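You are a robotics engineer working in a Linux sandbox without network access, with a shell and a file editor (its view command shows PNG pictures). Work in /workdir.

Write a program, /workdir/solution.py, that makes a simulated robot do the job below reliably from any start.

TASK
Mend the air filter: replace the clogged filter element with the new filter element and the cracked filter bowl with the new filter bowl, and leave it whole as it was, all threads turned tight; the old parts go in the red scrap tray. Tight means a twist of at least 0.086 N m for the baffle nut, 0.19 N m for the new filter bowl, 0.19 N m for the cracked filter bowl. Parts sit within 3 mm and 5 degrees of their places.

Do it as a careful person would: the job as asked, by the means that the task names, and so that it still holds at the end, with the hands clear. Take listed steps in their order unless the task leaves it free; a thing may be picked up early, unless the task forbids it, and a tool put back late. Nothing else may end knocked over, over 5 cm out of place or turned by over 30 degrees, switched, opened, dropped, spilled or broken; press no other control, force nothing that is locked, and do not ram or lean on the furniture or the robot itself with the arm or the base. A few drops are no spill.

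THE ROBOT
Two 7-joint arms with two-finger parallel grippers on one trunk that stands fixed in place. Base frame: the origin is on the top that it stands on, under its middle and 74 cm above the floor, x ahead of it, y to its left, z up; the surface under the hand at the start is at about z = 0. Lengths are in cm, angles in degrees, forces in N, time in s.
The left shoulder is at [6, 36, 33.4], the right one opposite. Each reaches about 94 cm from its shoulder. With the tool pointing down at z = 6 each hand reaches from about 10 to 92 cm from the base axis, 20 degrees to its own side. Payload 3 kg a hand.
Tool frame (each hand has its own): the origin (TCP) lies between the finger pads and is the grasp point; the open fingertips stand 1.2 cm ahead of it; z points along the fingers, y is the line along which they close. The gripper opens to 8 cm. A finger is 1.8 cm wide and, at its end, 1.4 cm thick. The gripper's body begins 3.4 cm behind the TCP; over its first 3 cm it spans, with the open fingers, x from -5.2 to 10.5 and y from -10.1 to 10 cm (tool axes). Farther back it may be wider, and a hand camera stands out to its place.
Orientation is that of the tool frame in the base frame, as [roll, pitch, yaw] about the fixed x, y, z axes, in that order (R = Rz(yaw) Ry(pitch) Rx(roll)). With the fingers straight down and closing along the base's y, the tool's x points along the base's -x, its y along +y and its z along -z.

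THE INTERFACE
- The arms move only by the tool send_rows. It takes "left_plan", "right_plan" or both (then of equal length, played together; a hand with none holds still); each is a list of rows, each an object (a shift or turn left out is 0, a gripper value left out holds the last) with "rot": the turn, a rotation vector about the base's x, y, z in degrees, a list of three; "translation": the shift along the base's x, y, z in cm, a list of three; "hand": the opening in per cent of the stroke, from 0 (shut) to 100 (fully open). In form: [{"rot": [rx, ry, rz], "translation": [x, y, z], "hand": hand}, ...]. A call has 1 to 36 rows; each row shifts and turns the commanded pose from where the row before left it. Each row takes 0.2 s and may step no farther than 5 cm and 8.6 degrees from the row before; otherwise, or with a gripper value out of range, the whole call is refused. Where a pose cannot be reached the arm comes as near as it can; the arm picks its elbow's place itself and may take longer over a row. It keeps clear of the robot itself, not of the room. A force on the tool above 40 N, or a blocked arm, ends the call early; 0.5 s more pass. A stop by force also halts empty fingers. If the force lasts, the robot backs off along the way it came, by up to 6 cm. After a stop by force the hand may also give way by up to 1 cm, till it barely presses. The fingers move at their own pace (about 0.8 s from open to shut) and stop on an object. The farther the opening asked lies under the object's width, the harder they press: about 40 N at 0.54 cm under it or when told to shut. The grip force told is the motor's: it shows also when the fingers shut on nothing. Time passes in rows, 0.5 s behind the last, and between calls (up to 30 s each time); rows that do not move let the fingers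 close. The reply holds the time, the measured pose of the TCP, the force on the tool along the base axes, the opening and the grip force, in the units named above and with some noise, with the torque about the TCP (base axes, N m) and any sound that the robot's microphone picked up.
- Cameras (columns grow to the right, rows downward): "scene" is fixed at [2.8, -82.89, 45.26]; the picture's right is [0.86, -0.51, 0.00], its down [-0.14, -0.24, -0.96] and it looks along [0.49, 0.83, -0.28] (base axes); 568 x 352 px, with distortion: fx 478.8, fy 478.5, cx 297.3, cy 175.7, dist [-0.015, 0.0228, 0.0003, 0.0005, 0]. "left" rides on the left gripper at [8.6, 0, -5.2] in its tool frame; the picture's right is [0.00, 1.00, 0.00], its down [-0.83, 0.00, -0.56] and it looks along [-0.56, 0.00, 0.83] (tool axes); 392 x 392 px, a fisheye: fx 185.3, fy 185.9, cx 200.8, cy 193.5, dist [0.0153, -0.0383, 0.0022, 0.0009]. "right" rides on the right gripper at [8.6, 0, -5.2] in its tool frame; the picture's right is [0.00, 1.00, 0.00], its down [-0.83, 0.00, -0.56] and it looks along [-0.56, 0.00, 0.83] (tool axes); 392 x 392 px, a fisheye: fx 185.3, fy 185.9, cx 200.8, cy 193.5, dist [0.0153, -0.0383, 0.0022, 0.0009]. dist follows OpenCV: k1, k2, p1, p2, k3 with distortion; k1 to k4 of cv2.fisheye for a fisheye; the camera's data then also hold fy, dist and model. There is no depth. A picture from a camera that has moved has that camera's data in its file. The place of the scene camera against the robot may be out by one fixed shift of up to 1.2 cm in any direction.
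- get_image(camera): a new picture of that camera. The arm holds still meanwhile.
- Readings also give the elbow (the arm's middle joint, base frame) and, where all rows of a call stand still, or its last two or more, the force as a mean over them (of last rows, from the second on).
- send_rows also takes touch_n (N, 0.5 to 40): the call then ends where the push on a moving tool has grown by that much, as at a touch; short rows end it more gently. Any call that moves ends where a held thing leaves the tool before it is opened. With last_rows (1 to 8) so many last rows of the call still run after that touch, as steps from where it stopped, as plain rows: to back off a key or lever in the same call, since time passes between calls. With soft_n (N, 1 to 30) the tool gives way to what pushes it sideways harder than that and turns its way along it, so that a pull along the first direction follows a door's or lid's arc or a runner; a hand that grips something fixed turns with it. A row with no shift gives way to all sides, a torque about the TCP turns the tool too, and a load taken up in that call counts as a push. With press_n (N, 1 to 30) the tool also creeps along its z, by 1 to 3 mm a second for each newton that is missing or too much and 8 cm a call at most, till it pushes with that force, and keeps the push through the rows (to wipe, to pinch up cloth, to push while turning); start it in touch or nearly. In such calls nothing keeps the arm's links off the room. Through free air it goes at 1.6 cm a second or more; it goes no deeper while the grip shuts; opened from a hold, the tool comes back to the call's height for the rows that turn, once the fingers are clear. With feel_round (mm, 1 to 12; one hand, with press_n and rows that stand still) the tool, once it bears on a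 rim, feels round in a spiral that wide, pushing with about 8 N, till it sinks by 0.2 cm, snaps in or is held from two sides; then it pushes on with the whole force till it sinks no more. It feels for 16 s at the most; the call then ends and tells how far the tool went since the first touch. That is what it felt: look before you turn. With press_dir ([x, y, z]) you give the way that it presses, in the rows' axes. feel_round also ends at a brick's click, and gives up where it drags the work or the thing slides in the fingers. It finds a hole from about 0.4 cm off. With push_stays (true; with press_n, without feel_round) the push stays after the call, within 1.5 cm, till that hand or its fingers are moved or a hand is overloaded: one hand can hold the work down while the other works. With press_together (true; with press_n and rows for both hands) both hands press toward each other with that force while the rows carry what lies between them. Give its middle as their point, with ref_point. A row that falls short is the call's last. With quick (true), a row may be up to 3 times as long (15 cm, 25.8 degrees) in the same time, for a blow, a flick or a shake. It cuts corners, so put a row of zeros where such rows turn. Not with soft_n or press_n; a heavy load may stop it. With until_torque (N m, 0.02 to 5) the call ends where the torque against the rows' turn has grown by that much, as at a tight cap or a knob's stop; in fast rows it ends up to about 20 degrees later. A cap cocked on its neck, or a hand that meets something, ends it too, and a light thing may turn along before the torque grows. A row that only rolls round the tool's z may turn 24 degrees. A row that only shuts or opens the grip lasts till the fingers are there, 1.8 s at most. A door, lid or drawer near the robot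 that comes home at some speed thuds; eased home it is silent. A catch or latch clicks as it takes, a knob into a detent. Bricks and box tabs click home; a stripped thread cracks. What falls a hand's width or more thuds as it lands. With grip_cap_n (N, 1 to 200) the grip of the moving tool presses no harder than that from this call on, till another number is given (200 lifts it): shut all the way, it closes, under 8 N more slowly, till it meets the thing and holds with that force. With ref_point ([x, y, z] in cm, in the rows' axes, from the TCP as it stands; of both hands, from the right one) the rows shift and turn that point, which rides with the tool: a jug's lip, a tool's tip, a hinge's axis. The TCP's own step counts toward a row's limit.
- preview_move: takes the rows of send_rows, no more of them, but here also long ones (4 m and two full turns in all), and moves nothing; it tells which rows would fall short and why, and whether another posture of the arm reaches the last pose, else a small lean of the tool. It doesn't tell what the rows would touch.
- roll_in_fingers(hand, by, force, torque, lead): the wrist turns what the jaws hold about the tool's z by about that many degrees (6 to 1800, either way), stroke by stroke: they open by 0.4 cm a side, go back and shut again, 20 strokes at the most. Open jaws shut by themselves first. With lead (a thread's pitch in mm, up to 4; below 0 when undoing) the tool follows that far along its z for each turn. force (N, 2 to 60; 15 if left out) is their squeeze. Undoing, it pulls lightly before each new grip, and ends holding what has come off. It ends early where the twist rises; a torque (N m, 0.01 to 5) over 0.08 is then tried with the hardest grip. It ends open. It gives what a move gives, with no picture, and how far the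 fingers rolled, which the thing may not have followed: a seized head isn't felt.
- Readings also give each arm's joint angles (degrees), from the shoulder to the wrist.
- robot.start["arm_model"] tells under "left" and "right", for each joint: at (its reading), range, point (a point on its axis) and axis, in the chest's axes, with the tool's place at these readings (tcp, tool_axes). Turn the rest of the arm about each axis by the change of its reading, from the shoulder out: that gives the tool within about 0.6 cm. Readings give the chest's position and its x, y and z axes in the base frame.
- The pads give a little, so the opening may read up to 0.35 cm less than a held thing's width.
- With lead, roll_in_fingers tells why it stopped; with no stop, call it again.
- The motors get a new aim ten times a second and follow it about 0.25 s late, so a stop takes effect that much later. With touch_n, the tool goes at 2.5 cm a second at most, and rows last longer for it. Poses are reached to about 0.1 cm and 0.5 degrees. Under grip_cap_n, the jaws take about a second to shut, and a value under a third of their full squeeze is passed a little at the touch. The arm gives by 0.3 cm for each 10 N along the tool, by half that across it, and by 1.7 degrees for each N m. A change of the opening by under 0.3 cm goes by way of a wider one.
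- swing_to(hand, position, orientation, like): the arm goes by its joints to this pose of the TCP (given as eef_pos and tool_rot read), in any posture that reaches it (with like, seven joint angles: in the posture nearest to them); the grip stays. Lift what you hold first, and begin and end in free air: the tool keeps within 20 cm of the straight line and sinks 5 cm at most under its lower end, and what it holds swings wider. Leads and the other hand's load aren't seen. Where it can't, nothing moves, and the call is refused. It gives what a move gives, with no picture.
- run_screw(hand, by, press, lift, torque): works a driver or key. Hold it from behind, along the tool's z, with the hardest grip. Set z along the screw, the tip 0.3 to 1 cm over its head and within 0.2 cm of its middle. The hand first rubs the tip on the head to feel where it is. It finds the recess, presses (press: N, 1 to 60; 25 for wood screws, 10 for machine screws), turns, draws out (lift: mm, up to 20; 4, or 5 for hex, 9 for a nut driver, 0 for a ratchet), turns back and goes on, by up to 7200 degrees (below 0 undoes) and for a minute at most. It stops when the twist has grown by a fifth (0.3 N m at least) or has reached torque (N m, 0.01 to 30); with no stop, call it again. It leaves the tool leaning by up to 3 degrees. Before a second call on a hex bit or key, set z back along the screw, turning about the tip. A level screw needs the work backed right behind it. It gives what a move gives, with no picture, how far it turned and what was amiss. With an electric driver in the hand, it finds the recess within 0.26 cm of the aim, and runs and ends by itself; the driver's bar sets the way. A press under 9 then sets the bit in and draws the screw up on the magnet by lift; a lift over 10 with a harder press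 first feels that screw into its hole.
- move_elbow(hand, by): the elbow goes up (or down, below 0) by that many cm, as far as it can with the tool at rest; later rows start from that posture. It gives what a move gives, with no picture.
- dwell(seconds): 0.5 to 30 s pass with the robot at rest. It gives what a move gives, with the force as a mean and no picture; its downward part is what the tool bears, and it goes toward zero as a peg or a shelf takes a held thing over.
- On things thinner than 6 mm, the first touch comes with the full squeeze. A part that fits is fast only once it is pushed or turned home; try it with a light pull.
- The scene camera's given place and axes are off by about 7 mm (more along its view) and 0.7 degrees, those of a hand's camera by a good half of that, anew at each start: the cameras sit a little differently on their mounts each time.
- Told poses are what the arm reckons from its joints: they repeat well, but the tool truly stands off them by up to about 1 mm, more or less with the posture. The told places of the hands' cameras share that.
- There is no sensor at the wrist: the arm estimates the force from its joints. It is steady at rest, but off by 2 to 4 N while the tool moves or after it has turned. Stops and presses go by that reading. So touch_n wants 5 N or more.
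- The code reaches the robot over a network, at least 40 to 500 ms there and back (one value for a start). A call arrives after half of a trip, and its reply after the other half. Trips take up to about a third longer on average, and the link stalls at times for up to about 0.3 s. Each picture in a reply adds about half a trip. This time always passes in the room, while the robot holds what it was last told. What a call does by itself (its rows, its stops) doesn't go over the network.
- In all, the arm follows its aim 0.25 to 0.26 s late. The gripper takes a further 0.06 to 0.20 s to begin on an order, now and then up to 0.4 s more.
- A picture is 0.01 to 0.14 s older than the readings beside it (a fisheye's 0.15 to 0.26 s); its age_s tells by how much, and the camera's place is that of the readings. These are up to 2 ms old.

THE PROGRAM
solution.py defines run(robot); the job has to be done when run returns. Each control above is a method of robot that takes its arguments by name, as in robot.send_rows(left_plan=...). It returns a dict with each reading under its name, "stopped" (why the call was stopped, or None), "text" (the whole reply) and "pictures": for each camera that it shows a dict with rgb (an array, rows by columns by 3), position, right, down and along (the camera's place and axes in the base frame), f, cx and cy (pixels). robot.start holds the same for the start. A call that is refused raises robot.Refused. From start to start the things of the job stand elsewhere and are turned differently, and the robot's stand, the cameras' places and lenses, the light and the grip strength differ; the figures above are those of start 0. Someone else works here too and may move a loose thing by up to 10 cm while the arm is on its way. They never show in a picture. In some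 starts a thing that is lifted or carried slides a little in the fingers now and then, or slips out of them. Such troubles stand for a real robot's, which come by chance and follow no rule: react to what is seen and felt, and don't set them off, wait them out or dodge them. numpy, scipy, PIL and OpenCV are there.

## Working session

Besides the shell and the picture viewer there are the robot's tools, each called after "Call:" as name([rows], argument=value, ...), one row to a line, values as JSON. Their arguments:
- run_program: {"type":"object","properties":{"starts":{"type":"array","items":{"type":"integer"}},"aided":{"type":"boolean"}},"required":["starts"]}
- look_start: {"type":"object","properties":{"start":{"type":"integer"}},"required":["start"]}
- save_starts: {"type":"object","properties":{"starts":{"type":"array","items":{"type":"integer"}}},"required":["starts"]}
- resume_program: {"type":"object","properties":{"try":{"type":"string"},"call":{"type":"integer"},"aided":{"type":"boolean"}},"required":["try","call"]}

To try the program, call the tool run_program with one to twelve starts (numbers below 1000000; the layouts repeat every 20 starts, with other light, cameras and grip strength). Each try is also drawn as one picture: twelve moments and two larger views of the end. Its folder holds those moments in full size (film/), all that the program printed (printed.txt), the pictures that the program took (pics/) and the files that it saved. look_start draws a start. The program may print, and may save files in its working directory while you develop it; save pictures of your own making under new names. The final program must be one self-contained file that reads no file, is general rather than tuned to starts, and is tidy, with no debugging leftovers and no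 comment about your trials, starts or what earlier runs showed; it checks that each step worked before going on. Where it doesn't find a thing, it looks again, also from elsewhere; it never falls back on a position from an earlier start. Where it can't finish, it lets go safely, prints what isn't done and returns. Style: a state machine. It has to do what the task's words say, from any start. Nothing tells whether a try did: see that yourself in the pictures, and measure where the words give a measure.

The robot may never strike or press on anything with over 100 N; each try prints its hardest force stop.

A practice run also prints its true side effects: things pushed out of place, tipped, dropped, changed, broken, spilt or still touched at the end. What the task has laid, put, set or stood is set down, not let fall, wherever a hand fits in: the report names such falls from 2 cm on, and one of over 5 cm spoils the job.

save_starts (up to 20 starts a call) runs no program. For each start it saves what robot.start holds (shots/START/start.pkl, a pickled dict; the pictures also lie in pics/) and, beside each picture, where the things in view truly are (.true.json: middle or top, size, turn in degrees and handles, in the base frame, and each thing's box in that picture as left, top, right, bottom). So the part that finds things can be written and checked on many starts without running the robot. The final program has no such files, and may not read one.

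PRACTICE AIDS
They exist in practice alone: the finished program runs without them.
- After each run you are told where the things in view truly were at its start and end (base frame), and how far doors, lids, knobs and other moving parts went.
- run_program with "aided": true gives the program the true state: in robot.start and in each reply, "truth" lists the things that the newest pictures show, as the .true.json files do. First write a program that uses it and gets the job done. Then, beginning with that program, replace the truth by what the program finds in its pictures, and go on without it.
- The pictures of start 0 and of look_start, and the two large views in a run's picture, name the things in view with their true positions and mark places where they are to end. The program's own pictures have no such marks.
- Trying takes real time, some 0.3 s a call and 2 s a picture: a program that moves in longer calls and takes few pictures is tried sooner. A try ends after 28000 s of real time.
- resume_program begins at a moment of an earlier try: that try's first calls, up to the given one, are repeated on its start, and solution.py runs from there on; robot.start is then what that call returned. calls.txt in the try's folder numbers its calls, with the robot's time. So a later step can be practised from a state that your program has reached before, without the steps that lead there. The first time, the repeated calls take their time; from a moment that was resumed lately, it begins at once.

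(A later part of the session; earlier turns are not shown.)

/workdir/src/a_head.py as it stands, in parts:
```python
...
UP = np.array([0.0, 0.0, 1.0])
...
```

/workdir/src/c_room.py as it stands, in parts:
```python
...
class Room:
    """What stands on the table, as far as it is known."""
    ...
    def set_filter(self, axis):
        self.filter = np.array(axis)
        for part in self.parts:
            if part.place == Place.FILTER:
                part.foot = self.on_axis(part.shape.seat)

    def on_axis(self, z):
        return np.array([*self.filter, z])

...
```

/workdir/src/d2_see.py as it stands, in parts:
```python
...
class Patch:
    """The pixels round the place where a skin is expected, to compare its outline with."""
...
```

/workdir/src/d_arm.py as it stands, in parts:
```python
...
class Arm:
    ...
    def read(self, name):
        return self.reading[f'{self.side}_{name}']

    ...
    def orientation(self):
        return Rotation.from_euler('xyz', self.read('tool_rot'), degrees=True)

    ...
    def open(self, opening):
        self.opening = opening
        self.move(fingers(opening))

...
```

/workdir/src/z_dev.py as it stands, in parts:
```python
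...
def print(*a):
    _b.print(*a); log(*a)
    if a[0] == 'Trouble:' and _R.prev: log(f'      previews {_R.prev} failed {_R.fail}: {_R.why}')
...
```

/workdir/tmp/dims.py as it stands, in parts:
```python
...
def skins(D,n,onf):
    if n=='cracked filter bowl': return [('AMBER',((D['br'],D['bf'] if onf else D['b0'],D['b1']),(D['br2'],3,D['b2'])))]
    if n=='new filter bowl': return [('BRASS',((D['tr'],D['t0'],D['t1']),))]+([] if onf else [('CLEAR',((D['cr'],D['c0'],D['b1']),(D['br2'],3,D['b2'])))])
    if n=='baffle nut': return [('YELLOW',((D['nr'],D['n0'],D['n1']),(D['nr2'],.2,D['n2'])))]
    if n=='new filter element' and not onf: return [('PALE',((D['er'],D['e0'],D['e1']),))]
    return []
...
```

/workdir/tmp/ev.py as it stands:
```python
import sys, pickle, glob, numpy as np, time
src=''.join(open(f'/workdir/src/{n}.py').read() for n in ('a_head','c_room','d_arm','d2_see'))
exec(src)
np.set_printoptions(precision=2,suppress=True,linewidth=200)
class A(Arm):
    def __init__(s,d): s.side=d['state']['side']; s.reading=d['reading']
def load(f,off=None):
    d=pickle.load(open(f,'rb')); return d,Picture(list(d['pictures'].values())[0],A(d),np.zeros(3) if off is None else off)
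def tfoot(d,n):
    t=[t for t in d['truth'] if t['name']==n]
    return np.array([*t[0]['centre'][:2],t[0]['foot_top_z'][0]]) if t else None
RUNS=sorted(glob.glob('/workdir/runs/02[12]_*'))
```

View /workdir/tmp/a.png

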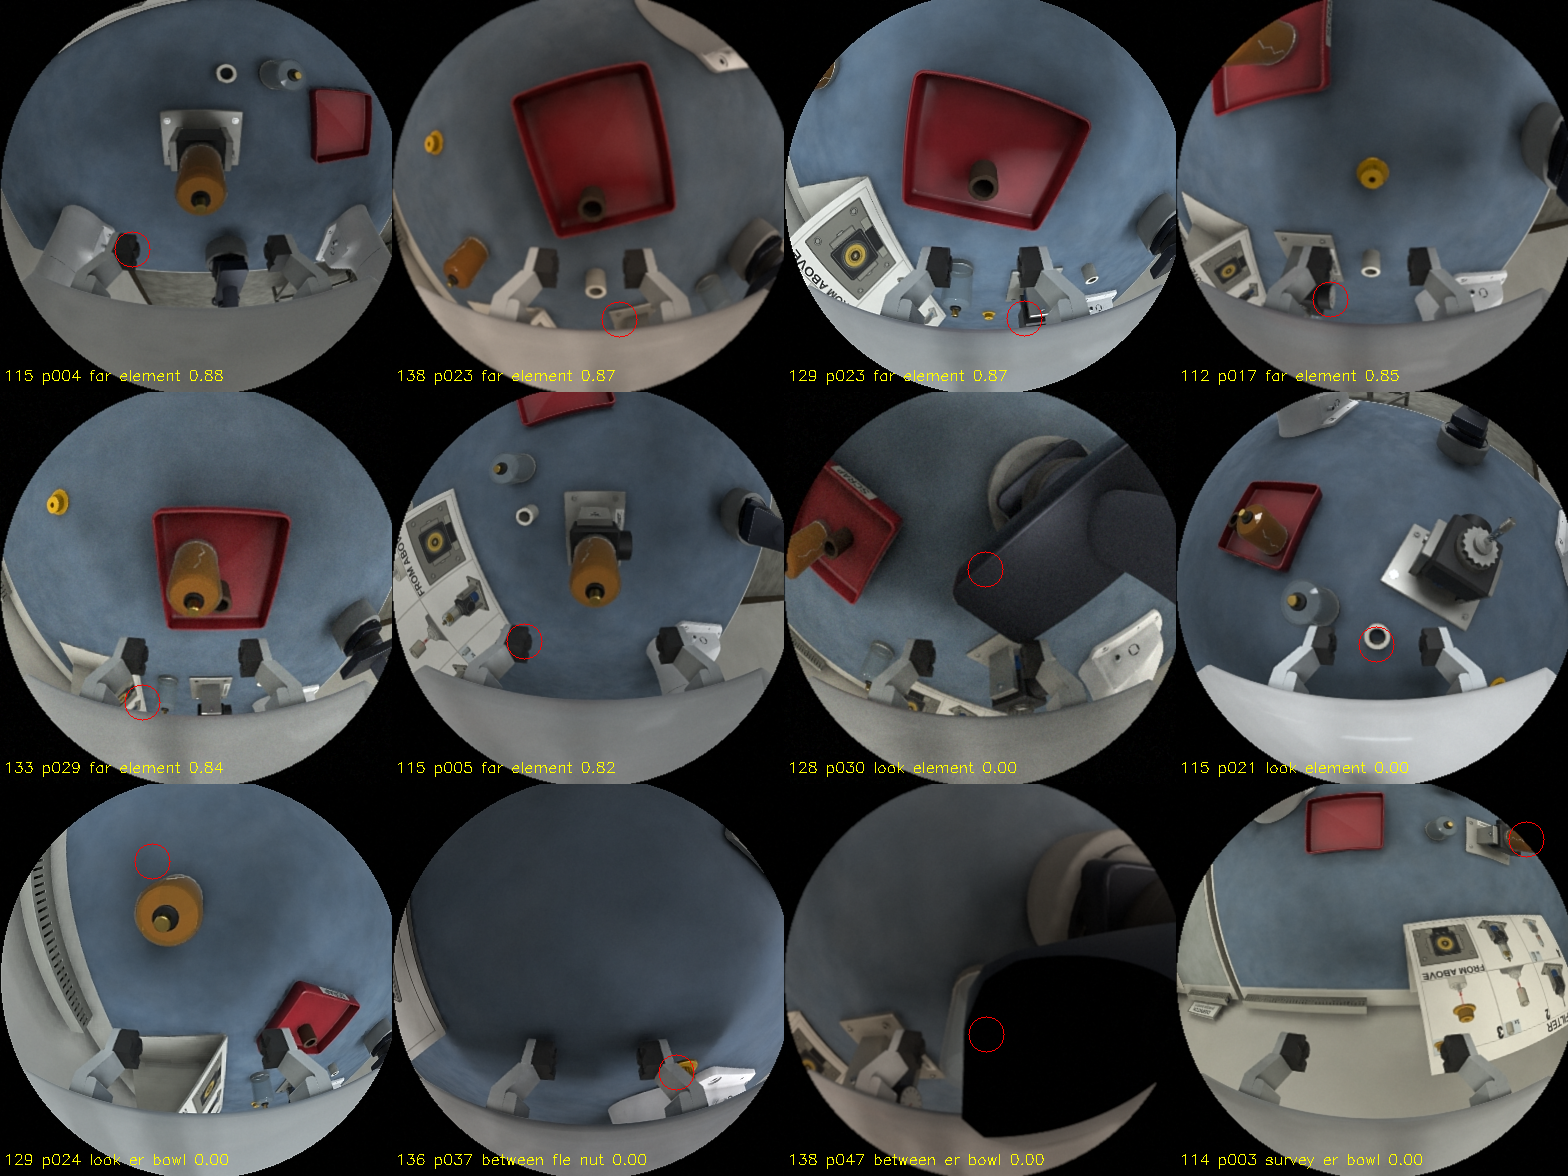

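```bash
cd /workdir; cat > tmp/m.py <<'E'
exec(open('/workdir/tmp/ev.py').read())
LEVEL=np.eye(3)[:2]
def adj(e,P,foot):
    Rm=Rotation.from_rotvec(np.r_[e[3:],0,0,0][:3]@P.axes*3,degrees=True).inv()
    return P.place+Rm.apply(foot-e[:3]@P.axes-P.place),Rm.apply(UP)
out={}
for r in RUNS[int(sys.argv[1])::2]:
    L=[load(f) for f in sorted(glob.glob(r+'/p*.pkl'))]; L=[(d,P) for d,P in L if d['state']['side']=='right']
    if len(L)<25: continue
    room=Room(); room.set_filter(L[10][0]['state']['filter']); by={p.name:p for p in room.parts}
    def pick(tag,onf=True): return [(d,P) for d,P in L if d['tag']==tag and (d['state']['parts'][tag.split(' ',1)[1]][0]=='FILTER')==onf]
    def pat(dP,part): q=Patch(dP[1],part.skins[0],part.foot,UP); q.foot=part.foot; return q
    B=[pat(x,room.old_bowl) for x in pick('calib cracked filter bowl')[:2]]; N=[pat(x,room.nut) for x in pick('calib baffle nut')[:1]+pick('look baffle nut')[:1]]
    for name,cal,n in (('b3',B,3),('bn3',B+N,3),('bn5',B+N,5),('n3',N,3)):
        e,m=fit(cal,lambda e,p:adj(e,p.picture,p.foot),np.zeros(n))
        def meas(d,P,part,foot,ways):
            ps=[Patch(P,s,foot,UP) for s in part.skins]
            s,m=fit(ps,lambda s,p:adj(e,P,foot+s@ways),np.zeros(len(ways))); return foot+s@ways
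        for part in (room.nut,room.new_bowl,room.new_element):
            seat=room.on_axis(part.shape.seat)
            for tag in ('calib','look'):
                for d,P in pick(tag+' '+part.name)[-1:]:
                    out.setdefault((part.name,'z '+tag,name),[]).append(meas(d,P,part,seat,UP[None])[2]-tfoot(d,part.name)[2])
            for (d0,P0),(d,P) in zip(L,L[1:]):
                if d['tag']=='between '+part.name and d0['tag']=='look '+part.name and np.linalg.norm(tfoot(d,part.name)-tfoot(d0,part.name))<.01:
                    a=meas(d0,P0,part,tfoot(d,part.name),LEVEL); b=meas(d,P,part,tfoot(d,part.name),LEVEL); Ri=A(d).orientation.inv()
                    out.setdefault((part.name,'x look-between',name),[]).append(Ri.apply(a-b)[0]); out.setdefault((part.name,'x look-truth',name),[]).append(Ri.apply(a-tfoot(d,part.name))[0])
pickle.dump(out,open(f'tmp/rows{sys.argv[1]}.pkl','wb'))
E
export OMP_NUM_THREADS=1 OPENBLAS_NUM_THREADS=1; (python3 tmp/m.py 0 & python3 tmp/m.py 1; wait); python3 - <<'E'
import pickle,numpy as np
a,b=[pickle.load(open(f'/workdir/tmp/rows{k}.pkl','rb')) for k in (0,1)]
for k in sorted({k[:2] for k in a}):
    print(k[0][-8:],k[1].ljust(15),*['| %s %+.2f sd %.2f mx %.2f'%(n,np.mean(v),np.std(v),np.abs(v).max()) for n in ('b3','bn3','bn5','n3') for v in [a[(*k,n)]+b.get((*k,n),[])]],len(a[(*k,'b3')]+b.get((*k,'b3'),[])))
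E
```

```text
ffle nut x look-between  | b3 -0.07 sd 0.04 mx 0.13 | bn3 -0.06 sd 0.03 mx 0.11 | bn5 +0.10 sd 0.08 mx 0.29 | n3 -0.06 sd 0.05 mx 0.14 10
ffle nut x look-truth    | b3 -0.09 sd 0.10 mx 0.26 | bn3 -0.14 sd 0.10 mx 0.30 | bn5 -0.03 sd 0.12 mx 0.33 | n3 -0.20 sd 0.10 mx 0.35 10
ffle nut z calib         | b3 -0.03 sd 0.09 mx 0.17 | bn3 +0.02 sd 0.09 mx 0.15 | bn5 +0.04 sd 0.08 mx 0.15 | n3 +0.06 sd 0.09 mx 0.22 19
ffle nut z look          | b3 -0.00 sd 0.11 mx 0.24 | bn3 +0.05 sd 0.11 mx 0.22 | bn5 +0.05 sd 0.11 mx 0.22 | n3 +0.10 sd 0.11 mx 0.28 19
ter bowl x look-between  | b3 +0.04 sd 0.07 mx 0.12 | bn3 +0.04 sd 0.07 mx 0.12 | bn5 +0.12 sd 0.07 mx 0.25 | n3 +0.05 sd 0.06 mx 0.13 10
ter bowl x look-truth    | b3 +0.04 sd 0.12 mx 0.26 | bn3 -0.01 sd 0.12 mx 0.20 | bn5 +0.06 sd 0.13 mx 0.28 | n3 -0.07 sd 0.12 mx 0.22 10
ter bowl z calib         | b3 +0.00 sd 0.05 mx 0.11 | bn3 +0.03 sd 0.05 mx 0.11 | bn5 +0.05 sd 0.05 mx 0.13 | n3 +0.05 sd 0.07 mx 0.21 15
ter bowl z look          | b3 +0.04 sd 0.09 mx 0.14 | bn3 +0.09 sd 0.09 mx 0.21 | bn5 +0.04 sd 0.11 mx 0.18 | n3 +0.16 sd 0.10 mx 0.32 15
 element x look-between  | b3 -0.11 sd 0.18 mx 0.69 | bn3 +0.01 sd 0.19 mx 0.66 | bn5 +0.11 sd 0.09 mx 0.29 | n3 -0.02 sd 0.05 mx 0.14 13
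 element x look-truth    | b3 -0.07 sd 0.19 mx 0.67 | bn3 -0.02 sd 0.20 mx 0.63 | bn5 +0.04 sd 0.10 mx 0.22 | n3 -0.11 sd 0.08 mx 0.20 13
 element z look          | b3 -0.06 sd 0.12 mx 0.28 | bn3 -0.01 sd 0.12 mx 0.24 | bn5 -0.04 sd 0.13 mx 0.27 | n3 +0.05 sd 0.13 mx 0.27 16
```

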